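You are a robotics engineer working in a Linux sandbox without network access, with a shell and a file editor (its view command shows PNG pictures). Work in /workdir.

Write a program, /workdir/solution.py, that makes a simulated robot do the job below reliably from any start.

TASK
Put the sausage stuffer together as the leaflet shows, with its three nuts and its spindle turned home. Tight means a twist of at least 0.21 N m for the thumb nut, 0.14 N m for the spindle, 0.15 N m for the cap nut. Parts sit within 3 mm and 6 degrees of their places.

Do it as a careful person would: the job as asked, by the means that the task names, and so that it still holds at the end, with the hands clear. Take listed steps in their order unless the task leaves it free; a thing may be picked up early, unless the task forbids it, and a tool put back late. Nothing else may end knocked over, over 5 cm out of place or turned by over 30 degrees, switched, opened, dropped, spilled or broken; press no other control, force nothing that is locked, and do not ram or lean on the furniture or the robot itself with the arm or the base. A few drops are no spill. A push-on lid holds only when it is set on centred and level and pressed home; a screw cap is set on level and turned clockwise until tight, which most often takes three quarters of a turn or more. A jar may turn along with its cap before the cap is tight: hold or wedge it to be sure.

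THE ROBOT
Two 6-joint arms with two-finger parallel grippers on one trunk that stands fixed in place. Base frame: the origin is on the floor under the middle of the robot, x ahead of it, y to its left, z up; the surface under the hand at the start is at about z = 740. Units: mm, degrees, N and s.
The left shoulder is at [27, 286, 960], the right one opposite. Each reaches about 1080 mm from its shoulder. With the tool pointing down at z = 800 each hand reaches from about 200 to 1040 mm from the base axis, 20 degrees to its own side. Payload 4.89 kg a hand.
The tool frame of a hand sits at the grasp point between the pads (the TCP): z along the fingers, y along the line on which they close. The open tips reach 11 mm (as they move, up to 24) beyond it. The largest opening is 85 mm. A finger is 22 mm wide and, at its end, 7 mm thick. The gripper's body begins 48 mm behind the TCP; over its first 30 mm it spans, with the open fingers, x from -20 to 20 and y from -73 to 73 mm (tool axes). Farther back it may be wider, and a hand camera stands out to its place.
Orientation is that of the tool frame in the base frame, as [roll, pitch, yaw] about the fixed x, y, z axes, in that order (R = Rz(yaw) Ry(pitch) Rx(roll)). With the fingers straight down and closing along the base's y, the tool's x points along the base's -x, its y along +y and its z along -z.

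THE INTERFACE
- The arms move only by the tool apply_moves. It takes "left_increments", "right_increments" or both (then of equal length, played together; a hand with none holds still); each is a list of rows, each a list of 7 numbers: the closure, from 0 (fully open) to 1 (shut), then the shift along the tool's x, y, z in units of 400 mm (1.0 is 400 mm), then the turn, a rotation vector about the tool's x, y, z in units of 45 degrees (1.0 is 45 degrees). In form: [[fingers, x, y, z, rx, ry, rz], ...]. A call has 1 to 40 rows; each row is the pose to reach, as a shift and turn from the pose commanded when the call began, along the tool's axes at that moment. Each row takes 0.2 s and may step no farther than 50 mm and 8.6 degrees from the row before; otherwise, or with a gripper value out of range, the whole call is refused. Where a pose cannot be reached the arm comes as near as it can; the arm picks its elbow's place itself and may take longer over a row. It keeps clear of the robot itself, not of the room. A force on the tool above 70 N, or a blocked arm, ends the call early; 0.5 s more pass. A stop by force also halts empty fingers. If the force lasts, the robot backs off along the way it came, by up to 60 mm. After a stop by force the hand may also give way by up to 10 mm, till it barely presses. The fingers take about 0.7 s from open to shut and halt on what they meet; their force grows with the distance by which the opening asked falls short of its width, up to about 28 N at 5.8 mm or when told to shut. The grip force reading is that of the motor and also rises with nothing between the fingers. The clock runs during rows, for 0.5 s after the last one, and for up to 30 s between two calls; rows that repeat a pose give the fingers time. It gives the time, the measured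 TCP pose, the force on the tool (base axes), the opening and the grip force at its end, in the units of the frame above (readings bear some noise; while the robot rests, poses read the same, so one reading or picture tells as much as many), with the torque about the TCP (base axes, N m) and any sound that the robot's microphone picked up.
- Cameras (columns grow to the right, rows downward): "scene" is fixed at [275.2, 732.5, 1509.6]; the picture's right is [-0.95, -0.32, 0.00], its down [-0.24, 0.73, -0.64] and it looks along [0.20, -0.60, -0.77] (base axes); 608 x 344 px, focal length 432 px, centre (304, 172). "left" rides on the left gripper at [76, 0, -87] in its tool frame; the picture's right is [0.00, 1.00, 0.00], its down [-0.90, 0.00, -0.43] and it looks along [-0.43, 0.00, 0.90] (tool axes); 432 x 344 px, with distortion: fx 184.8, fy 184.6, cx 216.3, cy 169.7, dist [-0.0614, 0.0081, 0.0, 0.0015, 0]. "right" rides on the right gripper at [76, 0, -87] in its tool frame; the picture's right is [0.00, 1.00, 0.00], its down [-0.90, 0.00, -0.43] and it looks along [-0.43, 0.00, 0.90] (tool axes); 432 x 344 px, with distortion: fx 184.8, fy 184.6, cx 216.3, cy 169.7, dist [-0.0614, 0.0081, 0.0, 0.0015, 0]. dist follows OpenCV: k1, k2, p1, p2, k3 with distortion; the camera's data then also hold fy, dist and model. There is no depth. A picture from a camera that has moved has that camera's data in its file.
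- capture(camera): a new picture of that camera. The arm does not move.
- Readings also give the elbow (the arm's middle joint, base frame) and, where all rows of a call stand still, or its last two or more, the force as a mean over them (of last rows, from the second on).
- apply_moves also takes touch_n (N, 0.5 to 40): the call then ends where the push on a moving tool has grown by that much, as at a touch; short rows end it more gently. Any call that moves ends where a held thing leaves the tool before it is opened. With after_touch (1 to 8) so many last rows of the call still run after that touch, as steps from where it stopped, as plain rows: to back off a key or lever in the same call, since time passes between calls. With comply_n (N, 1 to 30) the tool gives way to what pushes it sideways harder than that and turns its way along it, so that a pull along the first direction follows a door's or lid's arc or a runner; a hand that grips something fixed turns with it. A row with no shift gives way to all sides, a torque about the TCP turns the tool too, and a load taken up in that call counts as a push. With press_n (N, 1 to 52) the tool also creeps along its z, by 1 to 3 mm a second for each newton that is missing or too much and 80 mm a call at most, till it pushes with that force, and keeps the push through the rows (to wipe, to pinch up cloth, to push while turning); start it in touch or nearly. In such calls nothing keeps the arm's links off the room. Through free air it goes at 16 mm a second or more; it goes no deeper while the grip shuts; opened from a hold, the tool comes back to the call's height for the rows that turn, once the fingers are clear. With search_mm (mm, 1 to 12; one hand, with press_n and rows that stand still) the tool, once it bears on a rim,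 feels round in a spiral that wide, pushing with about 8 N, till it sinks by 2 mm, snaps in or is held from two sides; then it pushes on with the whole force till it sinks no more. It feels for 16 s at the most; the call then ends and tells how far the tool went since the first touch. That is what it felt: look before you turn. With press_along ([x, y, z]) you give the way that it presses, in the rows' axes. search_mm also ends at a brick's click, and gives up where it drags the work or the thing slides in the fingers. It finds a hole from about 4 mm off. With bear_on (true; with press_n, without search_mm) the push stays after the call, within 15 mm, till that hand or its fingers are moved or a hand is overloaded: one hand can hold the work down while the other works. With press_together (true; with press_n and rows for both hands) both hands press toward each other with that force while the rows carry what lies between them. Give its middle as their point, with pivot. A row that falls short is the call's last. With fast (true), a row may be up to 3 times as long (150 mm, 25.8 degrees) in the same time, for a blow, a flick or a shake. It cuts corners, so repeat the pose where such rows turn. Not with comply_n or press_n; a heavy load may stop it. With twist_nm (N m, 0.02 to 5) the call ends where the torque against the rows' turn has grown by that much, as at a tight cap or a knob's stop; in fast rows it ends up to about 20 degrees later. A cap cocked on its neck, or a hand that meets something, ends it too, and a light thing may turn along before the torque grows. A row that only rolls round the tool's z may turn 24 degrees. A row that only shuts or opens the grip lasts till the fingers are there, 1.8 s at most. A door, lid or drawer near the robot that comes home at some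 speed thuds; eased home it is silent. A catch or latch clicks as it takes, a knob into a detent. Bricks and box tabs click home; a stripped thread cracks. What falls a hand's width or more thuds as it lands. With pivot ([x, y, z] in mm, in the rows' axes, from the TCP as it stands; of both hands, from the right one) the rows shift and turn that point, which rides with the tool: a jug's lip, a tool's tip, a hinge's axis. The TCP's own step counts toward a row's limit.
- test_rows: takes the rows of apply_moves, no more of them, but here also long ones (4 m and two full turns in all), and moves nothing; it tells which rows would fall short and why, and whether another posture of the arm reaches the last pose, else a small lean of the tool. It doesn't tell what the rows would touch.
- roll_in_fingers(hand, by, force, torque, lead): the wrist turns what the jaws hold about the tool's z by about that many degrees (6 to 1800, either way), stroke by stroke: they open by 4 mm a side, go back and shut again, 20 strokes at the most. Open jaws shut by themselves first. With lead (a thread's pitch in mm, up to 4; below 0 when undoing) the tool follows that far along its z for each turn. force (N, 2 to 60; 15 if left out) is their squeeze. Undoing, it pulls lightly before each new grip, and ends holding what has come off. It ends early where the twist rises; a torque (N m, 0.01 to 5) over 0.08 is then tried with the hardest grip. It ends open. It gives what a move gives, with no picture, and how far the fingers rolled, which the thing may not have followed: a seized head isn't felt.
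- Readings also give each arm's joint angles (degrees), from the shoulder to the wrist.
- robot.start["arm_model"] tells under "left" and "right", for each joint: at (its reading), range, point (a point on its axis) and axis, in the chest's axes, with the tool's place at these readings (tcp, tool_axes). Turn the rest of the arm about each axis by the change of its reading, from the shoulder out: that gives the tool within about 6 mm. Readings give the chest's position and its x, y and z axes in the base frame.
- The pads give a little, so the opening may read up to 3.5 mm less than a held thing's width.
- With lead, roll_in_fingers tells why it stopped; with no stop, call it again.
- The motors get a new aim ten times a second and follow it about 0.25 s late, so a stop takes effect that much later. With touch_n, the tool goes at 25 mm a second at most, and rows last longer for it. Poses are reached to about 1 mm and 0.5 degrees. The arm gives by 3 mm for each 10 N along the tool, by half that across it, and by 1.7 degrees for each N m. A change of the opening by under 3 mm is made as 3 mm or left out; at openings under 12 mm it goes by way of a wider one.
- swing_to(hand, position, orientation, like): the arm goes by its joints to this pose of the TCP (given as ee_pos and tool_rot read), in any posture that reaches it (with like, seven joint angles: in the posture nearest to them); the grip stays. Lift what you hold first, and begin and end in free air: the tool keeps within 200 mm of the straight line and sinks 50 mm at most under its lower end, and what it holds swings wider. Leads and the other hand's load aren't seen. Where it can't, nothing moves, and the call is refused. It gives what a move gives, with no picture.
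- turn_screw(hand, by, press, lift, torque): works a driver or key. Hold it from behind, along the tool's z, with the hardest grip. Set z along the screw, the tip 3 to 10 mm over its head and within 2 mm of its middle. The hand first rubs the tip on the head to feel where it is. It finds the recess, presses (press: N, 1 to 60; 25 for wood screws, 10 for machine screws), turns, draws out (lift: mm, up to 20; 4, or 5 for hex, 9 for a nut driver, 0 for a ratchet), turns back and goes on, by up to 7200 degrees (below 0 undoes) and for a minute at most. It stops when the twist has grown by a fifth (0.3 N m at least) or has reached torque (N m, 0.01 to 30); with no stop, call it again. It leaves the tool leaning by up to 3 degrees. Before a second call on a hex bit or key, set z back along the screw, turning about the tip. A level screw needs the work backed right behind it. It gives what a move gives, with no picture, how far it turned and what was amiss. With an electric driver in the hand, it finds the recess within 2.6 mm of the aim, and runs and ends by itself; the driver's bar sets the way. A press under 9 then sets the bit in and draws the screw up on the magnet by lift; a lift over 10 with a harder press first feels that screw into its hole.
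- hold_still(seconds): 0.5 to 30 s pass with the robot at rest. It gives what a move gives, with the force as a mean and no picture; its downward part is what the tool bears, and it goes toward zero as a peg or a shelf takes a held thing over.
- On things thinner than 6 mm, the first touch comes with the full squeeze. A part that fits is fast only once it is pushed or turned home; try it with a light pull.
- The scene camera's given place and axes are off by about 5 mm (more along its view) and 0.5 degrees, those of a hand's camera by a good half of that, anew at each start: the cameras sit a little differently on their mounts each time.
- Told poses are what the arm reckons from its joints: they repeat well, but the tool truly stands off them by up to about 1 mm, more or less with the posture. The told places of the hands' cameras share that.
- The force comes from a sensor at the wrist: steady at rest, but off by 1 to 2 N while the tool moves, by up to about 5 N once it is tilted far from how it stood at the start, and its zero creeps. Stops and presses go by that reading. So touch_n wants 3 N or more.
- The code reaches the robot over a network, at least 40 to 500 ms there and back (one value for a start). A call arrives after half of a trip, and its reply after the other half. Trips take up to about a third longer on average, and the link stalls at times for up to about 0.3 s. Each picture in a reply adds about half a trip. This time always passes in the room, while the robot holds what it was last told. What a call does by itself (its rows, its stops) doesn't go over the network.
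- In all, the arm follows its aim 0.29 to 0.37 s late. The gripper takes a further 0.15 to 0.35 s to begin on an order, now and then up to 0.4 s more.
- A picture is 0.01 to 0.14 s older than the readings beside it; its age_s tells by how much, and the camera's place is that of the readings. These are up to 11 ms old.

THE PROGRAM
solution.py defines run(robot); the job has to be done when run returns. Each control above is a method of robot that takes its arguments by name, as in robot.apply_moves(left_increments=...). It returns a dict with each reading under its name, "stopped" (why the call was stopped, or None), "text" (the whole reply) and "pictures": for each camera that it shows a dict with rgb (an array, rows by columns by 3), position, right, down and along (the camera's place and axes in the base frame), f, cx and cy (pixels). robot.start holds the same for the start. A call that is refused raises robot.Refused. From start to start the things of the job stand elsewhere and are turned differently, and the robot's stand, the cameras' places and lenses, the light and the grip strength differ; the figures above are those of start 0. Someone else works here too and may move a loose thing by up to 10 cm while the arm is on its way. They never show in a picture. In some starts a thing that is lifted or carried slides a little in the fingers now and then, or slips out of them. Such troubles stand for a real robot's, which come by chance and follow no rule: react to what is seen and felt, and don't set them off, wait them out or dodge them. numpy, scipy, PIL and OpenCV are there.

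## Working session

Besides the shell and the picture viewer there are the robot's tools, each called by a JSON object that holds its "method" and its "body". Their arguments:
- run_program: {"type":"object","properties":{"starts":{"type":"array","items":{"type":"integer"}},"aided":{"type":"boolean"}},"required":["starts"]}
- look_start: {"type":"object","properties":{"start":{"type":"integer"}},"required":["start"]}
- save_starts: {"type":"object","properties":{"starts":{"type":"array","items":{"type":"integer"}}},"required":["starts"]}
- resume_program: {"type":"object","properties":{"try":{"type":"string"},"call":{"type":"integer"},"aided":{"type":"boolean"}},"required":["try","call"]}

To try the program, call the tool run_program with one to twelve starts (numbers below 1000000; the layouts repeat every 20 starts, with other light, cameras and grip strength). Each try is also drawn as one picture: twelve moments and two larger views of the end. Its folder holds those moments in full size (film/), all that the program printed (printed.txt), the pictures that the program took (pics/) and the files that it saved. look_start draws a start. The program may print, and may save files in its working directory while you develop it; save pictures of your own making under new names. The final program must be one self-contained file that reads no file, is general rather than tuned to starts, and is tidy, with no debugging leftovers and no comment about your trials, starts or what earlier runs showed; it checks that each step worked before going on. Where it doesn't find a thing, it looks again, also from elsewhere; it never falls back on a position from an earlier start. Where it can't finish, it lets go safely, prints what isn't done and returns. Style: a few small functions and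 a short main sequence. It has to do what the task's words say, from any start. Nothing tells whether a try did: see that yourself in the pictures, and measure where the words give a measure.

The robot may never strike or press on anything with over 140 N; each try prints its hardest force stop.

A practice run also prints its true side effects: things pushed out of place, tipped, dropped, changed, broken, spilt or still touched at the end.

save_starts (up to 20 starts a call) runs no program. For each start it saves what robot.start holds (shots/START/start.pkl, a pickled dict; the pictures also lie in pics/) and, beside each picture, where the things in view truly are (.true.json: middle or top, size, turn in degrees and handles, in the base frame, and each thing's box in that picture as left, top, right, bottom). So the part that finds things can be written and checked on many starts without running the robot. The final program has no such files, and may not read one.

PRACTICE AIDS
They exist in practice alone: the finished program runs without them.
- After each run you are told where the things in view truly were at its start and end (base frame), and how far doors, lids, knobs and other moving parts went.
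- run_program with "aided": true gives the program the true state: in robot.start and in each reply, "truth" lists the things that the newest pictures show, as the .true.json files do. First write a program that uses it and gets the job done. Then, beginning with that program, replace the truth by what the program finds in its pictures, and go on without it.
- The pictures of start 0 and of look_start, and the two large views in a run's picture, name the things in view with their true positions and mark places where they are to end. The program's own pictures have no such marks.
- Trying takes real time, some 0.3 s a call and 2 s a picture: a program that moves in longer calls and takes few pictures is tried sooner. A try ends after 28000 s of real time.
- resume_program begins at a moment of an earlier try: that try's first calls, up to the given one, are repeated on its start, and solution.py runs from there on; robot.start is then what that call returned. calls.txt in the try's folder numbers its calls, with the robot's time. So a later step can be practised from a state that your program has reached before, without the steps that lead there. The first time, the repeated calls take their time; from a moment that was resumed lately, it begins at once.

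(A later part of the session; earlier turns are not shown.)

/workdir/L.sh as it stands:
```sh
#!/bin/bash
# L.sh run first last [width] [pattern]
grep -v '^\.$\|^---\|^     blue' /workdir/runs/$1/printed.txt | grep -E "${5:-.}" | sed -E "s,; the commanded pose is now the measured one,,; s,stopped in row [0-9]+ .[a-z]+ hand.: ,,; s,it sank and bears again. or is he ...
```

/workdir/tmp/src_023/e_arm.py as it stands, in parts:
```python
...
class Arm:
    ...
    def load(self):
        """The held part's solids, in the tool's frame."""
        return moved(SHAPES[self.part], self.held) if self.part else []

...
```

{"method": "run_program", "body": {"starts": [7,1,4,6,10,14], "aided": true}}

```text
start 7: the program ran to its end; ended at 2031 s after 626 calls; force stops 0; side effects: none; picture: runs/023_start7/film.png
truly, at the start (base frame, mm): stuffer stand middle [523.0, 38.0, 833.0], turned 37.0 degrees; sealing ring middle [436.0, 398.0, 754.0], turned -88.0 degrees; filled barrel middle [562.0, 370.0, 786.0], turned 21.0 degrees; piston middle [425.0, -171.0, 763.0], turned -91.0 degrees; barrel cover middle [615.0, -178.0, 755.0], turned -91.0 degrees; yoke middle [587.0, -346.0, 752.0], turned -171.0 degrees; hand grip middle [518.0, -170.0, 752.0], turned -91.0 degrees; stuffing tube middle [579.0, 280.0, 764.0], turned -87.0 degrees; locking clip middle [441.0, 273.0, 773.0], turned -88.0 degrees; thumb nut middle [413.0, -266.0, 750.0], turned -91.0 degrees; thumb nut middle [388.0, -360.0, 750.0], turned -139.0 degrees; spindle middle [506.0, -277.0, 756.0], turned -105.0 degrees; cap nut middle [563.0, -259.0, 752.0], turned -11.0 degrees; sausage stuffer leaflet middle [821.0, 81.0, 873.0], turned -93.0 degrees; spindle tray middle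 [518.0, -244.0, 753.0], turned -91.0 degrees; barrel tray middle [523.0, 341.0, 752.0], turned -88.0 degrees
truly, at the end (base frame, mm): stuffer stand middle [523.0, 38.0, 833.0], turned 37.0 degrees; filled barrel middle [513.0, 52.0, 839.0], turned -16.0 degrees; barrel cover middle [513.0, 52.0, 887.0], turned -69.0 degrees; yoke middle [512.0, 51.0, 906.0], turned -144.0 degrees; hand grip middle [513.0, 51.0, 971.0], turned -73.0 degrees; stuffing tube middle [570.0, -24.0, 771.0], turned 37.0 degrees; locking clip middle [558.0, -9.0, 783.0], turned 37.0 degrees; thumb nut middle [565.0, 92.0, 921.0], turned -69.0 degrees; thumb nut middle [459.0, 13.0, 921.0], turned -23.0 degrees; spindle middle [512.0, 51.0, 940.0], turned -107.0 degrees; cap nut middle [512.0, 51.0, 988.0], turned 15.0 degrees; spindle tray middle [518.0, -244.0, 753.0], turned -91.0 degrees; barrel tray middle [523.0, 342.0, 752.0], turned -88.0 degrees
------------------------------------------------------------------------------------------------------------------------------------------------------------------------------------------------------------------------------------------------------------------------------------------------------------------------------------------------------------------------------------------------------------------------------------------------------------------------------------------------------------------------------------------------------------------------------------------------------------------------------------------------------------------------------------------------------------------------------------------------------------------------------------------------------------------------------------------------------------------------------------------------------------------------------------------------------------------------------------------------------------------------------------------------------------------------------------------------------------------------------------------------------------------------------------------------------------------------------------------------------------------------------------------------------------------------------------------------------------------------------------------------------------------------------------------------------------------------------------------------------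---------------------------------------------------------------------------------------------------------------------------------------------------------------------------------------------------------------------------------------------------------------------------------------------------------------------------------------------------------------------------------------------------------------------------------------------------------------------------------------------------------------------------------------------------------------------------------------------------------------------------------------------------------------------------------------------------------------------------------------------------------------------------------------------------------------------------------------------------------------------------------------------------------------------------------------------------------------------------------------------------------------------------------------------------------------------------------------------

start 1: the program ran to its end; ended at 1714 s after 495 calls; force stops 0; side effects: none; picture: runs/023_start1/film.png
truly, at the start (base frame, mm): stuffer stand middle [502.0, 184.0, 833.0], turned -73.0 degrees; sealing ring middle [435.0, 537.0, 754.0], turned -87.0 degrees; filled barrel middle [561.0, 515.0, 786.0], turned -106.0 degrees; piston middle [435.0, -15.0, 763.0], turned -90.0 degrees; barrel cover middle [625.0, -17.0, 755.0], turned -90.0 degrees; yoke middle [600.0, -252.0, 748.0], turned 174.0 degrees; hand grip middle [528.0, -11.0, 752.0], turned -90.0 degrees; stuffing tube middle [580.0, 421.0, 764.0], turned -87.0 degrees; locking clip middle [442.0, 413.0, 773.0], turned -87.0 degrees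; thumb nut middle [447.0, -96.0, 750.0], turned -17.0 degrees; thumb nut middle [459.0, -184.0, 750.0], turned 24.0 degrees; spindle middle [662.0, -95.0, 759.0], turned -177.0 degrees; cap nut middle [605.0, -116.0, 752.0], turned 162.0 degrees; spindle tray middle [530.0, -85.0, 753.0], turned -90.0 degrees; barrel tray middle [523.0, 482.0, 752.0], turned -87.0 degrees; sausage stuffer leaflet middle [814.0, 174.0, 873.0], turned -93.0 degrees
truly, at the end (base frame, mm): stuffer stand middle [502.0, 184.0, 833.0], turned -73.0 degrees; filled barrel middle [519.0, 189.0, 839.0], turned -149.0 degrees; barrel cover middle [519.0, 189.0, 887.0], turned -73.0 degrees; yoke middle [519.0, 189.0, 906.0], turned -73.0 degrees; hand grip middle [519.0, 189.0, 971.0], turned -76.0 degrees; stuffing tube middle [427.0, 160.0, 771.0], turned -72.0 degrees; locking clip middle [445.0, 167.0, 783.0], turned 107.0 degrees; thumb nut middle [539.0, 126.0, 921.0], turned -26.0 degrees; thumb nut middle [500.0, 252.0, 921.0], turned 5.0 degrees; spindle middle [519.0, 189.0, 940.0], turned -94.0 degrees; barrel tray middle [523.0, 482.0, 752.0], turned -87.0 degrees
-------------------------------------------------------------------------------------------------------------------------------------------------------------------------------------------------------------------------------------------------------------------------------------------------------------------------------------------------------------------------------------------------------------------------------------------------------------------------------------------------------------------------------------------------------------------------------------------------------------------------------------------------------------------------------------------------------------------------------------------------------------------------------------------------------------------------------------------------------------------------------------------------------------------------------------------------------------------------------------------------------------------------------------------------------------------------------------------------------------------------------------------------------------------------------------------------------------------------------------------------------------------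--------------------------------------------------------------------------------------------------------------------------------------------------------------------------------------------------------------------------------------------------------------------------------------------------------------------------------------------------------------------------------------------------------------------------------------------------------------------------------------------------------------------------------------------------------------------------------------------------------------------------------------------------------------------------------------------------------------------------------------------------------------------------------------------------------------------------------------------------------------------------------------------------------------------------------------------------------------------------------------------------------------------------------------------------------------------------------------------------------------------------------------------------------------------------------------------------------------------------------------------------------------------------------------------------------------------------------

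start 4: the program ran to its end; ended at 1956 s after 629 calls; force stops 0; side effects: none; picture: runs/023_start4/film.png
truly, at the start (base frame, mm): stuffer stand middle [463.0, 136.0, 833.0], turned 21.0 degrees; sealing ring middle [345.0, 485.0, 754.0], turned -90.0 degrees; filled barrel middle [502.0, 446.0, 786.0], turned 63.0 degrees; piston middle [335.0, -66.0, 763.0], turned -92.0 degrees; barrel cover middle [524.0, -76.0, 755.0], turned -92.0 degrees; yoke middle [468.0, -234.0, 752.0], turned -2.0 degrees; hand grip middle [428.0, -66.0, 752.0], turned -92.0 degrees; stuffing tube middle [476.0, 302.0, 761.0], turned 53.0 degrees; locking clip middle [345.0, 360.0, 773.0], turned -90.0 degrees; thumb nut middle [292.0, -154.0, 750.0], turned -179.0 degrees; thumb nut middle [346.0, -250.0, 750.0], turned 14.0 degrees; spindle middle [359.0, -142.0, 756.0], turned 143.0 degrees; cap nut middle [558.0, -159.0, 752.0], turned 6.0 degrees; sausage stuffer leaflet middle [722.0, 179.0, 873.0], turned -93.0 degrees; spindle tray middle [427.0, -140.0, 753.0], turned -92.0 degrees; barrel tray middle [430.0, 425.0, 752.0], turned -90.0 degrees
truly, at the end (base frame, mm): stuffer stand middle [463.0, 136.0, 833.0], turned 21.0 degrees; filled barrel middle [457.0, 153.0, 839.0], turned 24.0 degrees; barrel cover middle [457.0, 153.0, 887.0], turned -74.0 degrees; yoke middle [457.0, 152.0, 906.0], turned 21.0 degrees; hand grip middle [457.0, 153.0, 971.0], turned -71.0 degrees; stuffing tube middle [491.0, 63.0, 771.0], turned -152.0 degrees; locking clip middle [483.0, 81.0, 783.0], turned -159.0 degrees; thumb nut middle [395.0, 129.0, 921.0], turned -142.0 degrees; thumb nut middle [518.0, 176.0, 921.0], turned -40.0 degrees;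 spindle middle [457.0, 152.0, 940.0], turned -28.0 degrees; cap nut middle [457.0, 152.0, 988.0], turned 43.0 degrees; barrel tray middle [430.0, 425.0, 752.0], turned -90.0 degrees; spindle tray middle [427.0, -140.0, 753.0], turned -92.0 degrees
---------------------------------------------------------------------------------------------------------------------------------------------------------------------------------------------------------------------------------------------------------------------------------------------------------------------------------------------------------------------------------------------------------------------------------------------------------------------------------------------------------------------------------------------------------------------------------------------------------------------------------------------------------------------------------------------------------------------------------------------------------------------------------------------------------------------------------------------------------------------------------------------------------------------------------------------------------------------------------------------------------------------------------------------------------------------------------------------------------------------------------------------------------------------------------------------------------------------------------------------------------------------------------------------------------------------------------------------------------------------------------------------------------------------------------------------------------------------------------------------------------------------------------------------------------------------------------------------------------------------------------------------------------------------------------------------------------------------------------------------------------------------------------------------------------------------------------------------------------------------------------------------------------------------------------------------------------------------------------------------------------------------------------------------------------------------------------------------------------------------------------------------------------------------------------------------------------------------------------------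------------------------------------------------------------------------------------------------------------------------------------------------------------------------------------------------------------------------------------------------------------------------------------------------------------------------------------------------------------

start 6: the program ran to its end; ended at 1893 s after 666 calls; force stops 0; side effects: none; picture: runs/023_start6/film.png
truly, at the start (base frame, mm): stuffer stand middle [471.0, 237.0, 833.0], turned -105.0 degrees; sealing ring middle [395.0, 585.0, 754.0], turned -90.0 degrees; filled barrel middle [508.0, 572.0, 786.0], turned -66.0 degrees; piston middle [368.0, 30.0, 763.0], turned -91.0 degrees; barrel cover middle [558.0, 25.0, 755.0], turned -91.0 degrees; yoke middle [506.0, -134.0, 752.0], turned -1.0 degrees; hand grip middle [461.0, 32.0, 752.0], turned -91.0 degrees; stuffing tube middle [533.0, 461.0, 764.0], turned -90.0 degrees; locking clip middle [395.0, 460.0, 773.0], turned -90.0 degrees; thumb nut middle [357.0, -65.0, 750.0], turned -91.0 degrees; thumb nut middle [328.0, -161.0, 750.0], turned 54.0 degrees; spindle middle [409.0, -79.0, 756.0], turned 16.0 degrees; cap nut middle [533.0, -69.0, 752.0], turned 49.0 degrees; sausage stuffer leaflet middle [765.0, 279.0, 873.0], turned -92.0 degrees; spindle tray middle [462.0, -42.0, 753.0], turned -91.0 degrees; barrel tray middle [480.0, 525.0, 752.0], turned -90.0 degrees
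truly, at the end (base frame, mm): stuffer stand middle [472.0, 235.0, 833.0], turned -104.0 degrees; filled barrel middle [489.0, 231.0, 839.0], turned -81.0 degrees; barrel cover middle [488.0, 232.0, 887.0], turned -76.0 degrees; yoke middle [489.0, 231.0, 906.0], turned 76.0 degrees; hand grip middle [462.0, 32.0, 752.0], turned -91.0 degrees; stuffing tube middle [396.0, 253.0, 771.0], turned -103.0 degrees; locking clip middle [415.0, 250.0, 783.0], turned -103.0 degrees; thumb nut middle [505.0, 295.0, 921.0], turned -10.0 degrees; thumb nut middle [473.0, 167.0, 921.0], turned -76.0 degrees; spindle middle [409.0, -77.0, 757.0], turned 67.0 degrees; cap nut middle [533.0, -69.0, 752.0], turned 49.0 degrees; barrel tray middle [480.0, 525.0, 752.0], turned -90.0 degrees; salt shaker middle [750.0, -520.0, 898.0], turned -90.0 degrees
----------------------------------------------------------------------------------------------------------------------------------------------------------------------------------------------------------------------------------------------------------------------------------------------------------------------------------------------------------------------------------------------------------------------------------------------------------------------------------------------------------------------------------------------------------------------------------------------------------------------------------------------------------------------------------------------------------------------------------------------------------------------------------------------------------------------------------------------------------------------------------------------------------------------------------------------------------------------------------------------------------------------------------------------------------------------------------------------------------------------------------------------------------------------------------------------------------------------------------------------------------------------------------------------------------------------------------------------------------------------------------------------------------------------------------------------------------------------------------------------------------------------------------------------------------------------------------------------------------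-----------------------------------------------------------------------------------------------------------------------------------------------------------------------------------------------------------------------------------------------------------------------------------------------------------------------------------------------------------------------------------------------------------------------------------------------------------------------------------------------------------------------------------------------------------------------------------------------------------------------------------------------------------------------------------------------------------------------------------------------------------------------------------------------------------------------------------------------------------------------------------------------------------------------------------------------------------------------------------------

start 10: the program ran to its end; ended at 1863 s after 590 calls; force stops 0; side effects: none; picture: runs/023_start10/film.png
truly, at the start (base frame, mm): stuffer stand middle [508.0, 122.0, 833.0], turned -100.0 degrees; sealing ring middle [445.0, 485.0, 754.0], turned -90.0 degrees; filled barrel middle [575.0, 493.0, 786.0], turned -30.0 degrees; piston middle [422.0, -80.0, 763.0], turned -87.0 degrees; barrel cover middle [612.0, -71.0, 755.0], turned -87.0 degrees; yoke middle [571.0, -233.0, 752.0], turned 3.0 degrees; hand grip middle [515.0, -70.0, 752.0], turned -87.0 degrees; stuffing tube middle [591.0, 354.0, 757.0], turned 39.0 degrees; locking clip middle [445.0, 360.0, 773.0], turned -90.0 degrees; thumb nut middle [566.0, -164.0, 750.0], turned 24.0 degrees; thumb nut middle [425.0, -259.0, 750.0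], turned 59.0 degrees; spindle middle [471.0, -164.0, 756.0], turned 162.0 degrees; cap nut middle [392.0, -178.0, 752.0], turned 90.0 degrees; sausage stuffer leaflet middle [815.0, 130.0, 873.0], turned -90.0 degrees; barrel tray middle [530.0, 425.0, 752.0], turned -90.0 degrees; salt shaker middle [800.0, -620.0, 898.0], turned -90.0 degrees
truly, at the end (base frame, mm): stuffer stand middle [508.0, 122.0, 833.0], turned -100.0 degrees; filled barrel middle [525.0, 120.0, 839.0], turned -99.0 degrees; barrel cover middle [525.0, 120.0, 887.0], turned -69.0 degrees; yoke middle [525.0, 119.0, 906.0], turned 80.0 degrees; hand grip middle [525.0, 119.0, 971.0], turned -84.0 degrees; stuffing tube middle [431.0, 136.0, 771.0], turned -101.0 degrees; locking clip middle [450.0, 133.0, 783.0], turned 81.0 degrees; thumb nut middle [514.0, 54.0, 921.0], turned 35.0 degrees; thumb nut middle [536.0, 184.0, 921.0], turned 10.0 degrees; spindle middle [525.0, 119.0, 940.0], turned -64.0 degrees; cap nut middle [525.0, 119.0, 988.0], turned 107.0 degrees; barrel tray middle [530.0, 425.0, 752.0], turned -90.0 degrees; spindle tray middle [521.0, -144.0, 753.0], turned -87.0 degrees
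------------------------------------------------------------------------------------------------------------------------------------------------------------------------------------------------------------------------------------------------------------------------------------------------------------------------------------------------------------------------------------------------------------------------------------------------------------------------------------------------------------------------------------------------------------------------------------------------------------------------------------------------------------------------------------------------------------------------------------------------------------------------------------------------------------------------------------------------------------------------------------------------------------------------------------------------------------------------------------------------------------------------------------------------------------------------------------------------------------------------------------------------------------------------------------------------------------------------------------------------------------------------------------------------------------------------------------------------------------------------------------------------------------------------------------------------------------------------------------------------------------------------------------------------------------------------------------------------------------------------------------------------------------------------------------------------------------------------------------------------------------------------------------------------------------------------------------------------------------------------------------------------------------------------------------------------------------------------------------------------------------------------------------------------------------------------------------------------------------------------------------------------------------------------------------------------------------------------------------------------------------------------------------------------------------------------------------------------------------------------------------------------------------------------------------------------------------------------------------------------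---------------------------------------------------------------------------------------------------

start 14: the program ran to its end; ended at 1651 s after 466 calls; force stops 0; side effects: none; picture: runs/023_start14/film.png
truly, at the start (base frame, mm): stuffer stand middle [442.0, 193.0, 833.0], turned 88.0 degrees; sealing ring middle [337.0, 544.0, 754.0], turned -90.0 degrees; filled barrel middle [485.0, 512.0, 786.0], turned -38.0 degrees; piston middle [335.0, -15.0, 763.0], turned -90.0 degrees; barrel cover middle [525.0, -17.0, 755.0], turned -90.0 degrees; yoke middle [436.0, -270.0, 748.0], turned -162.0 degrees; hand grip middle [428.0, -11.0, 752.0], turned -90.0 degrees; stuffing tube middle [490.0, 387.0, 757.0], turned -137.0 degrees; locking clip middle [337.0, 419.0, 773.0], turned -90.0 degrees; thumb nut middle [461.0, -109.0, 750.0], turned -158.0 degrees; thumb nut middle [354.0, -170.0, 750.0], turned -153.0 degrees; spindle middle [261.0, -108.0, 758.0], turned -174.0 degrees; cap nut middle [573.0, -107.0, 752.0], turned -33.0 degrees; sausage stuffer leaflet middle [718.0, 128.0, 873.0], turned -92.0 degrees; barrel tray middle [422.0, 484.0, 752.0], turned -90.0 degrees; spindle tray middle [430.0, -85.0, 753.0], turned -90.0 degrees
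truly, at the end (base frame, mm): stuffer stand middle [441.0, 193.0, 833.0], turned 88.0 degrees; filled barrel middle [423.0, 193.0, 839.0], turned -99.0 degrees; barrel cover middle [423.0, 193.0, 887.0], turned -77.0 degrees; yoke middle [424.0, 194.0, 906.0], turned -92.0 degrees; hand grip middle [424.0, 194.0, 971.0], turned -77.0 degrees; stuffing tube middle [519.0, 191.0, 771.0], turned 89.0 degrees; locking clip middle [500.0, 190.0, 783.0], turned 88.0 degrees; thumb nut middle [425.0, 259.0, 921.0], turned -112.0 degrees; thumb nut middle [421.0, 127.0, 921.0], turned -133.0 degrees; spindle middle [424.0, 194.0, 940.0], turned -57.0 degrees; cap nut middle [424.0, 194.0, 988.0], turned 14.0 degrees; barrel tray middle [422.0, 484.0, 752.0], turned -90.0 degrees; salt shaker middle [700.0, -570.0, 898.0], turned -90.0 degrees; spindle tray middle [430.0, -85.0, 753.0], turned -90.0 degrees
------------------------------------------------------------------------------------------------------------------------------------------------------------------------------------------------------------------------------------------------------------------------------------------------------------------------------------------------------------------------------------------------------------------------------------------------------------------------------------------------------------------------------------------------------------------------------------------------------------------------------------------------------------------------------------------------------------------------------------------------------------------------------------------------------------------------------------------------------------------------------------------------------------------------------------------------------------------------------------------------------------------------------------------------------------------------------------------------------------------------------------------------------------------------------------------------------------------------------------------------------------------------------------------------------------------------------------------------------------------------------------------------------------------------------------------------------------------------------------------------------------------------------------------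---------------------------------------------------------------------------------------------------------------------------------------------------------------------------------------------------------------------------------------------------------------------------------------------------------------------------------------------------------------------------------------------------------------------------------------------------------------------------------------------------------------------------------------------------------------------------------------------------------------------------------------------------------------------------------------------------------------------------------------------------------------------------------------------------------------------------------------------------------------------------------------------------------------------------------------------------------------------------------------------------------------------------------------------------------
```

```bash
cd /workdir; for s in 7 1 4 6 10 14; do echo "=== $s"; grep -v '^\[\|^    \|^---\|^\.$' runs/023_start$s/printed.txt | cut -c1-200; grep -E 'STEP' runs/023_start$s/printed.txt | awk '{printf "%s %s %s; ", $1,$2,$5}'; echo; done
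```

```text
=== 7
something is in the left hand's way
the ring isn't in its seat
something is in the right hand's way
The sausage stuffer is put together.
[0 0s] tube; [129 346s] clip; [159 412s] ring; [247 624s] barrel; [283 702s] piston; [314 769s] cover; [344 831s] yoke; [373 893s] thumb; [408 1111s] thumb; [444 1328s] spindle; [557 1737s] hand; [588 1809s] cap; 
=== 1
something is in the right hand's way
The sausage stuffer is put together.
[0 0s] tube; [66 170s] clip; [100 251s] ring; [127 316s] barrel; [154 374s] piston; [185 441s] cover; [220 509s] yoke; [293 690s] thumb; [328 906s] thumb; [365 1152s] spindle; [428 1425s] hand; [457 1491s] cap; 
=== 4
the tube has been moved
the spindle has been moved
something is in the right hand's way
The sausage stuffer is put together.
[0 0s] tube; [112 293s] clip; [142 354s] ring; [173 419s] barrel; [208 491s] piston; [239 556s] cover; [267 612s] yoke; [296 669s] thumb; [331 884s] thumb; [366 1102s] spindle; [542 1631s] hand; [575 1706s] cap; 
=== 6
the ring isn't in its seat
the spindle has been moved
the spindle has been moved
something is in the right hand's way
the spindle has been moved
the spindle has been moved
the spindle has been moved
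Stopped: the spindle can't be put on. Not put on: spindle, hand grip, cap nut.
[0 0s] tube; [66 189s] clip; [98 267s] ring; [178 452s] barrel; [208 516s] piston; [239 582s] cover; [269 647s] yoke; [321 758s] thumb; [360 993s] thumb; [394 1215s] spindle; 
=== 10
something is in the left hand's way
something is in the left hand's way
the ring isn't in its seat
The sausage stuffer is put together.
[0 0s] tube; [157 414s] clip; [189 481s] ring; [269 648s] barrel; [299 704s] piston; [330 764s] cover; [362 838s] yoke; [390 892s] thumb; [427 1120s] thumb; [462 1328s] spindle; [521 1584s] hand; [552 1647s] cap; 
=== 14
The sausage stuffer is put together.
[0 0s] tube; [65 178s] clip; [97 251s] ring; [128 323s] barrel; [165 405s] piston; [197 474s] cover; [229 556s] yoke; [258 618s] thumb; [293 836s] thumb; [330 1072s] spindle; [399 1359s] hand; [428 1425s] cap; 
```

```bash
cd /workdir; ./L.sh 023_start7 1 75 220
```

```text
[0 0s] STEP 0 tube
[18 36s] fit measure_stand stand q0.70 d [-0.4 0.1 0. ] [ 0. 0. -0.] err[ 0.3 -0.5 0. ] tilt0 3
[37 76s] fit measure_stand stand q0.74 d [0.2 0.6 0. ] [0. 0. 0.1] err[ 0.1 -0.4 0. ] tilt0 3
[37 76s] survey [array([ 1.84, -0.41, 2.69, 0.07, -0.35, -0.23]), array([ 0.55, 1.33, -1.69, 0.11, -0.05, -0.05])]
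[45 124s] recognise tube 0.26 [632. 282. 763.] [-1. -0.05 0. ] err[-0.6 -0.3 -0.5] tilt5 | 0.26 [632. 282. 763.] [-1. -0.05 0. ] err[-0.6 -0.3 -0.5] tilt5
[45 124s] grip tube [ 5. -0. 62.] open 34 angle 3 gaps [0.9 6. 8.9]
 #48 apply left {'touch_n': 7} p=[569.5, 278.7, 785.5] f=[0.6, -0.1, 0.1] w=34.1 :: touch
[48 138s] width tube 34.1
something is in the left hand's way
[55 156s] fit find_at_seat tube q0.31 d [-0.5 2. -2.8] [-3.9 -1.1 0. ] err[ -10.3 -303.6 8.8] tilt5 1
[57 161s] fit find_at_seat tube q0.21 d [-2.5 3.1 3. ] [ 0.6 -1.2 -0. ] err[ -12.4 -302.6 10.4] tilt5 2
[60 170s] fit find_at_seat tube q0.17 d [-2.1 3.4 2.6] [ 1. -1.4 -0. ] err[ -12.1 -302.4 9.7] tilt5 3
[60 170s] best find_at_seat tube q0.19 [-2.1 3.3 -3.1] [-0.4 -0.2 0.5] err[ -11.7 -302.2 10.6] tilt5 (was [ -8.9 -305. 8. ])
[71 189s] fit stand_in_place stand q0.65 d [0.2 0.6 0. ] [0. 0. 0.1] err[0.5 0. 0. ] tilt0 1
[81 208s] fit stand_in_place stand q0.65 d [0.7 0.4 0. ] [0. 0. 0.2] err[0.9 0. 0. ] tilt0 1
[81 208s] survey [array([ 1.84, -0.41, 2.69, 0.07, -0.35, -0.23]), array([ 0.55, 1.33, -1.69, 0.11, -0.05, -0.05])]
[89 257s] recognise tube 0.30 [632. 282. 764.] [-1. -0.05 -0. ] err[-0.5 -0.4 -0.5] tilt5 | 0.30 [632. 282. 764.] [-1. -0.05 -0. ] err[-0.5 -0.4 -0.5] tilt5
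[89 257s] grip tube [ 5. -0. 62.] open 34 angle 3 gaps [ 0.8 9.2 10.4]
[96 274s] fit grasp tube q0.74 d [ 0.7 0.4 -0.5] [ 0. -0.2 0. ] err[ 0.2 -0. -0.9] tilt5 1
[97 277s] width tube 18.0
[100 284s] held tube q0.70 [-1.2 0. 1.4] [-0. -0.4 0. ] err[-0. 0.5 -1.8] tilt5 (was [ 0.7 -0.4 -0. ])
[100 284s] fit stand_in_place stand q0.50 d [-4. 4.5 0. ] [ 0. 0. -1.3] err[-4.2 3.9 0. ] tilt0 1
[118 319s] fit measure_stand stand q0.62 d [-0.7 1. 0. ] [0. 0. 0.1] err[ 0. -0.3 0. ] tilt0 3
[124 337s] held tube q0.76 [-1.5 -0.1 0.9] [-0. -0.7 0. ] err[-0.1 0.1 -1.4] tilt5 (was [ 0.7 -1.2 0.3])
 #125 apply left {'touch_n': 5} p=[574.4, -31.6, 791.5] f=[0.5, 0.2, -0.6] w=18.0 :: touch
[125 340s] push_in True left [ 0.6 -0.3 -0.2] angle 157 gap 6.4
 #126 apply left {'press_n': 10} p=[574.0, -31.1, 792.0] f=[8.8, -9.5, -0.7] w=18.0 :: 
[129 346s] fit find_at_seat tube q0.76 d [-0.7 -0.3 0.8] [ 1.7 0.9 -0. ] err[ 0.9 -0.8 0.3] tilt6 1
[129 346s] DONE tube err[ 0.9 -1. 1. ] tilt6
[129 346s] STEP 1 clip
[138 366s] recognise clip 0.19 [441. 273. 745.] [0. 0. 1.] err[-0.3 -0.1 0.9] tilt0 | 0.01 [442. 246. 743.] [0. 0. 1.] err[ 0.8 -27.2 -0.8] tilt0
[138 366s] fit settle clip q0.70 d [-0. -0.1 0. ] [ 0. 0. -0.] err[-0.3 -0.2 0. ] tilt0 2
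[138 366s] grip clip [ 0. -0. 42.] open 21 angle -85 gaps [28.2 30. 42.2]
[145 382s] fit grasp clip q0.84 d [ 0.1 -0.5 -0.2] [-0.2 -0. -0.1] err[-0.1 -0.6 -0.2] tilt0 1
[146 384s] width clip 4.8
[149 391s] fit stand_in_place stand q0.67 d [-0.2 0.9 0. ] [ 0. 0. -0.1] err[-0.2 0.5 0. ] tilt0 1
 #155 apply left {'touch_n': 5} p=[558.3, -8.8, 820.4] f=[0.6, -0.1, 0.9] w=4.8 :: touch
[155 407s] push_in True left [ 0.2 -0.6 0. ] angle 66 gap 6.8
 #156 apply left {'press_n': 10} p=[558.5, -9.0, 820.4] f=[-0.2, 0.9, 10.9] w=4.8 :: 
[159 412s] fit find_at_seat clip q0.86 d [-0.6 -0.2 1.1] [ 0.3 0.3 -0.2] err[-0.1 -0.7 1.1] tilt0 1
[159 412s] DONE clip err[ 0.3 -0.5 0. ] tilt0
[159 412s] STEP 2 ring
[168 434s] recognise ring 0.55 [436. 398. 752.] [0. 0. 1.] err[-0.3 -0.1 0.7] tilt0 | 0.46 [436. 398. 752.] [0. 0. 1.] err[-0.3 -0.2 0.6] tilt0
[168 434s] fit settle ring q0.83 d [-0. -0. 0.] [0. 0. 0.] err[-0.3 -0.2 0.5] tilt0 2
[168 434s] grip ring [35. -0. -4.5] open 27 angle -12 gaps [4.1 7.5 7.5]
[175 453s] fit grasp ring q0.78 d [ 0.1 0.3 -0.4] [ 0. 0. -0.] err[-0.2 0.2 0.1] tilt0 1
[176 455s] width ring 11.3
[179 461s] held ring q0.76 [-1.4 -0.3 1.2] [-0.1 -1.1 -0. ] err[ 0.5 -0.1 -0.8] tilt9 (was [-0.6 1. 0.3])
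[179 461s] fit stand_in_place stand q0.71 d [-0.7 0.4 0. ] [ 0. 0. -0.1] err[-0.6 0.1 0. ] tilt0 1
[184 473s] held ring q0.81 [-1.3 -0.5 1.2] [-0.1 -0.6 -0. ] err[-0.1 0.5 -1.5] tilt9 (was [-1. 1.7 -0.5])
 #185 apply left {'touch_n': 4} p=[500.3, 22.4, 828.4] f=[1.4, 0.4, -0.3] w=11.3 :: touch
[190 481s] fit find_at_seat ring q0.79 d [ 0.5 -1.1 4.8] [-4.4 1.3 0. ] err[ 1. -0.2 -0.7] tilt8 1
[195 495s] fit find_at_seat ring q0.79 d [-0.4 -0.9 5.4] [-4.9 5. 0. ] err[ 0.2 0.2 -0.1] tilt8 2
[201 511s] fit find_at_seat ring q0.77 d [-0.4 -0.8 5.3] [-5.7 5.2 0. ] err[ 0.2 0.3 -0.2] tilt8 3
[201 511s] best find_at_seat ring q0.77 [ 0.8 0.2 -5.4] [ 1.4 7.8 -0. ] err[ 0.2 0.3 -0.1] tilt8 (was [ 0.6 0.7 -5.5])
the ring isn't in its seat
[208 530s] fit find_at_seat ring q0.80 d [ 0.3 -0.9 4.4] [-5.1 1.1 0. ] err[ 0.8 0. -1.1] tilt8 1
[213 542s] fit find_at_seat ring q0.78 d [-0.5 -0.7 5.3] [-5.5 4.6 -0. ] err[ 0.1 0.3 -0.2] tilt8 2
[219 559s] fit find_at_seat ring q0.76 d [-0.4 -0.7 5.2] [-6. 4.9 0. ] err[ 0.2 0.4 -0.3] tilt8 3
[219 559s] best find_at_seat ring q0.77 [ 0.8 0.2 -5.3] [ 1.8 7.7 -0. ] err[ 0.2 0.4 -0.3] tilt8 (was [ 0.6 0.7 -5.5])
[219 559s] grip ring [-24.7 -24.7 0.8] open 27 angle -159 gaps [3.8 6.1 8.5]
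[230 591s] fit grasp ring q0.77 d [-0.6 -0.2 -0.1] [ 0.1 -0. -0. ] err[-0.4 0.2 -0.4] tilt8 1
[231 593s] width ring 11.5
[236 604s] held ring q0.58 [-2.3 0.2 -4. ] [ 0.1 -1.8 0. ] err[ 1. -1.1 0.1] tilt5 (was [-1.2 -0.3 -3.9])
[236 604s] fit stand_in_place stand q0.73 d [-0.5 0.4 0. ] [ 0. 0. -0.1] err[-0.5 0.1 0. ] tilt0 1
[241 615s] held ring q0.57 [-0.7 0.1 -0.5] [ 0.1 -2.4 0. ] err[ 2. -1.4 0.6] tilt7 (was [ 1.4 -1.3 0.1])
 #242 apply left {'touch_n': 4} p=[516.0, 82.7, 828.0] f=[-0.1, 0.4, 1.9] w=11.5 :: touch
[247 624s] fit find_at_seat ring q0.74 d [ 0.3 0.8 -1.6] [-1.9 -1.5 -0. ] err[ 0.8 0.6 -1.1] tilt0 1
[247 624s] DONE ring err[ 0.6 -0.3 0.5] tilt0
[247 624s] STEP 3 barrel
[256 646s] recognise barrel 0.15 [562. 376. 744.] [0. 0. 1.] err[0.1 0. 0.8] tilt0 | 0.00 [597. 375. 748.] [0. 0. 1.] err[35.1 -0.6 4.1] tilt0
[256 646s] fit settle barrel q0.61 d [ 0. -0. 0.] [ 0. 0. -0.] err[ 0.1 -0. 0.5] tilt0 2
[256 646s] grip barrel [-0. 0. 55.] open 85 angle 5 gaps [30. 50.1 57.2]
[263 660s] fit grasp barrel q0.54 d [ 0.4 0.8 -0.4] [0.4 0.3 0. ] err[0.2 0.5 0.1] tilt0 1
[264 662s] width barrel 79.2
```

```bash
cd /workdir; ./L.sh 023_start7 1 400 220 | sed -n '/STEP 9/,/STEP 10/p'
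```

```text
[444 1328s] STEP 9 spindle
[453 1353s] recognise spindle 0.04 [ 548. -299. 740.] [-0.86 0.47 0.19] err[-0.5 1.4 -7.6] tilt83 | 0.04 [ 547. -306. 754.] [-0.84 0.53 0.07] err[-0.7 -2.5 0.1] tilt83
[453 1353s] grip spindle [ 4. 0. 24.] open 23 angle 151 gaps [-1.8 -1.2 4.7]
 #456 apply right {'touch_n': 7} p=[530.3, -289.3, 769.1] f=[0.5, -0.6, -0.5] w=23.3 :: touch
[456 1367s] width spindle 23.3
something is in the right hand's way
[464 1385s] fit find_at_seat spindle q0.16 d [-1.5 -0. -1. ] [-0.2 -0.2 -0. ] err[ 4.9 328.7 181.6] tilt83 1
[466 1389s] fit find_at_seat spindle q0.14 d [-0.9 3.9 -3. ] [ 2.2 -1.6 -0. ] err[ 5.7 330.3 179.6] tilt83 2
[469 1398s] fit find_at_seat spindle q0.16 d [-3.3 1.8 -8.4] [ 3.8 0.6 -0. ] err[ 5.6 328.2 174.1] tilt83 3
[469 1398s] best find_at_seat spindle q0.20 [ 1.4 0.6 -7.9] [-0.2 1.8 -0. ] err[ 6.2 329. 190.4] tilt83 (was [ 6.6 328.7 182.6])
[481 1419s] fit stand_in_place stand q0.65 d [-0.2 0.2 0. ] [ 0. 0. -0.] err[ 0.1 -0.4 0. ] tilt0 1
[493 1438s] fit stand_in_place stand q0.73 d [-0. 0.1 0. ] [ 0. 0. -0.2] err[-0. -0.3 0. ] tilt0 1
[493 1438s] survey [array([ 1.76, -0.19, 2.57, 0.08, -0.35, -0.13]), array([ 0.55, 1.33, -1.69, 0.11, -0.05, -0.05])]
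[503 1481s] recognise spindle 0.05 [ 546. -303. 750.] [-0.85 0.51 0.13] err[-1.3 -1.4 -0.5] tilt83 | 0.05 [ 546. -305. 754.] [-0.84 0.53 0.07] err[-1. -2.1 0.3] tilt83
[503 1481s] fit settle spindle q0.48 d [-0.1 -1.3 1.6] [-0.1 1.9 0. ] err[-1.6 -2.7 0.7] tilt83 2
[503 1481s] grip spindle [ 7. 0. 24.] open 29 angle 150 gaps [4. 8. 8.7]
[511 1504s] fit grasp spindle q0.45 d [ 0.5 -0.4 -0.2] [1.5 0. 0. ] err[-0.4 -2. 0.5] tilt83 1
[512 1507s] width spindle 13.7
[515 1514s] held spindle q0.58 [-2.8 -0.1 3.9] [ 0. -0.5 -0. ] err[ 4.1 0.8 -1.7] tilt89 (was [ 1.5 -0.2 1.8])
[526 1538s] best hand_over spindle q0.67 [-0.9 -1.2 3.5] [-0.4 -1.6 0. ] err[ 1.1 -0.3 -0.7] tilt44 (was [1. 3.3 0.7])
[533 1550s] fit grasp spindle q0.57 d [ 0. -0.2 0.5] [0.1 0.2 0. ] err[ 1.2 -0.3 -0.3] tilt44 1
[534 1552s] width spindle 27.6
[541 1565s] held spindle q0.76 [ 0.5 -0.3 0.1] [ 0.4 0.5 -0. ] err[ 0.5 0.2 -0.7] tilt1 (was [ 0.6 0.2 -0.7])
[541 1565s] fit stand_in_place stand q0.65 d [-0.1 0.2 0. ] [ 0. 0. -0.1] err[-0.1 -0.1 0. ] tilt0 1
[546 1576s] held spindle q0.71 [ 0.8 -0.4 -0.1] [ 0.4 0.7 -0. ] err[ 0.5 -0.3 -0.2] tilt2 (was [ 0.8 -0.4 -0.3])
 #547 apply left {'touch_n': 5} p=[511.8, 51.6, 985.2] f=[0.8, -0.3, 0.1] w=27.6 :: touch
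[547 1579s] push_in True left [0.2 0.4 1. ] angle 3 gap 30.0
 #548 apply left {'press_n': 4} p=[512.3, 51.7, 984.7] f=[-1.4, -1.3, 2.9] w=27.6 :: 
 #549 apply left {'touch_n': 4} p=[512.3, 51.7, 984.7] f=[0.8, -0.1, -0.3] w=27.6 :: touch
 #552 roll_ left {'hand': 'left', 'by': 1800, 'lead': 2.0, 'torque': 0.22} p=[511.8, 51.6, 978.8] f=[1.2, -0.8, -0.2] w=41.5 :: fingers rolled: 1050.0 | strokes: 7
 #555 roll_ left {'hand': 'left', 'by': 1800, 'lead': 2.0, 'torque': 0.22} p=[511.9, 51.6, 976.3] f=[0.7, 0.3, -0.2] w=41.3 :: fingers rolled: 971.0 | strokes: 8 | stopped: the twist at the wrist rose to the torque asked
[557 1737s] fit find_at_seat spindle q0.74 d [-1. -1.9 1.4] [-1.3 1.1 -0. ] err[-0.4 0.4 1. ] tilt0 1
[557 1737s] DONE spindle err[ 0.6 0.7 -0.4] tilt0
[557 1737s] STEP 10 hand grip
```

```bash
cd /workdir; ./L.sh 023_start6 1 400 220 | sed -n '/STEP 9/,$p' | grep -v 'find_at_seat\|stand_in_place\|survey' 
```

```text
[394 1215s] STEP 9 spindle
[403 1240s] recognise spindle 0.06 [457. -69. 751.] [-0.97 -0.22 0.13] err[ 0.5 -2.5 0.1] tilt83 | 0.06 [457. -69. 751.] [-0.97 -0.22 0.13] err[ 0.5 -2.5 0.1] tilt83
[403 1240s] fit settle spindle q0.52 d [ 0.1 -0.1 -0.2] [ 0.1 -0.2 -0. ] err[ 0.6 -2.5 0.5] tilt83 2
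[403 1240s] grip spindle [ 7. -0. 40.] open 29 angle -16 gaps [ 4.7 8.7 23.1]
[409 1257s] fit grasp spindle q0.59 d [-2.2 3.6 -0.1] [-1.8 0. -0. ] err[-1.2 -0.4 0.5] tilt83 1
[409 1257s] width spindle 28.5
the spindle has been moved
[455 1371s] recognise spindle 0.08 [457. -69. 751.] [-0.97 -0.21 0.13] err[ 0.7 -2.6 0.1] tilt83 | 0.07 [457. -69. 751.] [-0.97 -0.21 0.12] err[ 0.7 -2.7 -0. ] tilt83
[455 1371s] fit settle spindle q0.53 d [-0. 0.2 0.1] [-0.1 0.1 0. ] err[ 0.7 -2.5 0.5] tilt83 2
[455 1371s] grip spindle [ 7. -0.1 40. ] open 29 angle -16 gaps [ 4.9 8.9 24.5]
[460 1386s] fit grasp spindle q0.60 d [-2.1 4. 0. ] [-2.3 0.1 -0. ] err[-0.9 -0.5 0.5] tilt83 1
[460 1386s] width spindle 29.1
the spindle has been moved
[504 1492s] recognise spindle 0.05 [454. -65. 741.] [-0.96 -0.23 0.17] err[-1.5 0.2 -8.2] tilt83 | 0.04 [458. -70. 751.] [-0.98 -0.18 0.06] err[ 0.6 -1.6 -2.8] tilt83
[504 1492s] grip spindle [ 4. -0. 40.] open 29 angle -15 gaps [-1.9 2.1 22. ]
 #507 apply right {'touch_n': 7} p=[420.1, -74.2, 769.5] f=[-0.9, -0.6, 1.0] w=28.8 :: touch
[507 1506s] width spindle 28.8
something is in the right hand's way
[552 1614s] recognise spindle 0.07 [457. -69. 751.] [-0.97 -0.22 0.13] err[ 0.7 -2.6 0.4] tilt83 | 0.06 [457. -69. 751.] [-0.97 -0.21 0.13] err[ 0.7 -2.6 0.4] tilt83
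[552 1614s] fit settle spindle q0.52 d [ 0. 0.2 -0. ] [-0.1 -0. 0. ] err[ 0.7 -2.5 0.8] tilt83 2
[552 1614s] grip spindle [ 7. -0.1 40. ] open 29 angle -15 gaps [ 4.9 8.9 23.1]
[557 1629s] fit grasp spindle q0.62 d [-2.2 3.3 -0.1] [-1.8 0. -0. ] err[-1.1 -0.7 0.6] tilt83 1
[557 1629s] width spindle 28.8
the spindle has been moved
[604 1740s] recognise spindle 0.07 [457. -69. 751.] [-0.97 -0.21 0.12] err[ 0.5 -2.7 0.2] tilt83 | 0.07 [457. -69. 752.] [-0.97 -0.21 0.11] err[ 0.5 -2.7 0.2] tilt83
[604 1740s] fit settle spindle q0.53 d [-0. -0. -0.] [ 0.1 -0. -0. ] err[ 0.5 -2.7 0. ] tilt83 2
[604 1740s] grip spindle [ 7. -0.1 40. ] open 29 angle -16 gaps [ 4.5 8.5 24.7]
[611 1758s] fit grasp spindle q0.59 d [-1.5 4. -0.1] [-2.2 0. -0. ] err[-0.6 -0.5 -0. ] tilt83 1
[611 1758s] width spindle 28.8
the spindle has been moved
[656 1867s] recognise spindle 0.08 [457. -69. 751.] [-0.97 -0.22 0.14] err[ 0.4 -2.4 0.4] tilt83 | 0.08 [457. -69. 751.] [-0.97 -0.22 0.13] err[ 0.4 -2.5 0.4] tilt83
[656 1867s] fit settle spindle q0.52 d [0.1 0.2 0. ] [-0.2 0. 0. ] err[ 0.5 -2.3 1. ] tilt83 2
[656 1867s] grip spindle [ 7. -0.1 40. ] open 29 angle -15 gaps [ 5.1 9.1 23.6]
[663 1886s] fit grasp spindle q0.58 d [-2.2 3.1 -0. ] [-1.8 0. -0. ] err[-1.4 -0.8 1. ] tilt83 1
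[663 1886s] width spindle 29.1
the spindle has been moved
Stopped: the spindle can't be put on. Not put on: spindle, hand grip, cap nut.
```

```bash
cd /workdir; cat > tmp/ls.py <<'E'
import sys,pickle,glob,re
for f in sorted(glob.glob('/workdir/runs/%s/d*.pkl'%sys.argv[1])):
    l=pickle.load(open(f,'rb'))['label']
    if re.search(sys.argv[2],l): print(f[-7:-4],l,end='; ')
print()
E
for s in 6 7 4; do python3 tmp/ls.py 023_start$s '(rec|settle|grasp) spindle'; done
```

```text
090 rec spindle 0.06; 091 rec spindle 0.06; 092 settle spindle 0.52; 093 grasp spindle 0.59; 100 rec spindle 0.08; 101 rec spindle 0.08; 102 settle spindle 0.53; 103 grasp spindle 0.60; 110 rec spindle 0.05; 111 rec spindle 0.05; 118 rec spindle 0.07; 119 rec spindle 0.07; 120 settle spindle 0.52; 121 grasp spindle 0.62; 128 rec spindle 0.07; 129 rec spindle 0.07; 130 settle spindle 0.53; 131 grasp spindle 0.59; 138 rec spindle 0.08; 139 rec spindle 0.08; 140 settle spindle 0.52; 141 grasp spindle 0.58; 
096 rec spindle 0.04; 097 rec spindle 0.04; 104 rec spindle 0.05; 105 rec spindle 0.05; 106 settle spindle 0.48; 107 grasp spindle 0.45; 110 grasp spindle 0.57; 
084 rec spindle 0.08; 085 rec spindle 0.08; 086 grasp spindle 0.38; 093 rec spindle 0.08; 094 rec spindle 0.08; 101 rec spindle 0.07; 102 rec spindle 0.07; 103 settle spindle 0.47; 104 grasp spindle 0.44; 107 grasp spindle 0.61; 
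```

```bash
cd /workdir; python3 - <<'E'
import cv2,numpy as np
L=[('6',90),('6',91),('6',93),('6',110),('7',96),('7',97),('7',107),('4',84),('4',85),('4',86),('4',101),('4',104)]
ims=[cv2.imread('runs/023_start%s/d%03d.png'%l) for l in L]
cv2.imwrite('tmp/a.png',np.vstack([np.hstack(ims[i:i+4]) for i in range(0,12,4)]))
E
./L.sh 023_start4 1 400 220 | sed -n '/STEP 9/,/STEP 10/p' | grep -v 'find_at_seat\|stand_in_place\|survey' | head -24
```

```text
[366 1102s] STEP 9 spindle
[375 1124s] recognise spindle 0.08 [ 321. -114. 740.] [ 0.78 -0.61 0.17] err[ 2.5 0.3 -8.8] tilt83 | 0.07 [ 322. -114. 741.] [ 0.77 -0.61 0.16] err[ 2.5 0.4 -8.6] tilt83
[375 1124s] grip spindle [ 4. 0. 40.] open 29 angle -63 gaps [-1.7 1.5 30. ]
[382 1143s] fit grasp spindle q0.38 d [-4.4 0.7 -0.8] [-0.4 -0. 0. ] err[-1.7 1.3 -8.6] tilt83 1
[382 1143s] width spindle 29.9
the spindle has been moved
[426 1240s] recognise spindle 0.08 [ 322. -114. 740.] [ 0.77 -0.61 0.18] err[ 2.4 0.3 -8.3] tilt83 | 0.08 [ 322. -114. 740.] [ 0.77 -0.61 0.17] err[ 2.4 0.4 -8.2] tilt83
[426 1240s] grip spindle [ 4. 0. 40.] open 29 angle -64 gaps [-2. 1.9 30. ]
 #429 apply right {'touch_n': 7} p=[349.5, -136.1, 769.0] f=[0.8, 1.0, 0.7] w=29.2 :: touch
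[429 1254s] width spindle 29.2
something is in the right hand's way
[476 1356s] recognise spindle 0.07 [ 322. -113. 740.] [ 0.77 -0.61 0.17] err[ 2.4 0.7 -8.9] tilt83 | 0.07 [ 316. -117. 753.] [ 0.81 -0.58 0.05] err[-1.6 -1.9 -1.4] tilt83
[476 1356s] fit settle spindle q0.47 d [ 0.2 0.1 -1.4] [ 1. -1.7 -0. ] err[-1.9 -2.4 0.1] tilt83 2
[476 1356s] grip spindle [ 7. 0. 40.] open 29 angle -62 gaps [ 5.1 9.1 30. ]
[483 1372s] fit grasp spindle q0.44 d [ 1. 0.1 -0. ] [-1.3 -0. 0. ] err[-0.2 -1.4 0.1] tilt83 1
[484 1374s] width spindle 13.3
[487 1380s] held spindle q0.65 [-1.1 -0.1 2.3] [ 0. -1.1 -0.1] err[ 0.9 0. -1.2] tilt88 (was [-0.1 -0.4 0.2])
[500 1406s] best hand_over spindle q0.58 [-0.7 -0.2 1.6] [ 0.3 -0.3 -0. ] err[ 0.3 -0.3 0.1] tilt46 (was [-0.2 0.8 1.2])
[507 1417s] fit grasp spindle q0.61 d [ 0.2 -0. 0.1] [-0. 0.1 0. ] err[ 0.5 -0.3 0.1] tilt46 1
[508 1419s] width spindle 27.5
[515 1433s] held spindle q0.68 [-1.9 0. 2.3] [ 0.1 -0.5 0. ] err[ 2.3 -1. -2. ] tilt0 (was [ 0.9 -0.4 0.2])
[519 1441s] held spindle q0.71 [ 1. 0. -0.] [-0. 0.6 -0. ] err[ 2.3 -0.3 -2.3] tilt1 (was [ 2.7 -0.5 -2.4])
 #520 apply left {'touch_n': 5} p=[456.3, 153.0, 995.8] f=[1.3, -0.1, -0.7] w=27.5 :: touch
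[520 1444s] push_in True left [-0.6 0.3 -8.1] angle -6 gap 30.0
```

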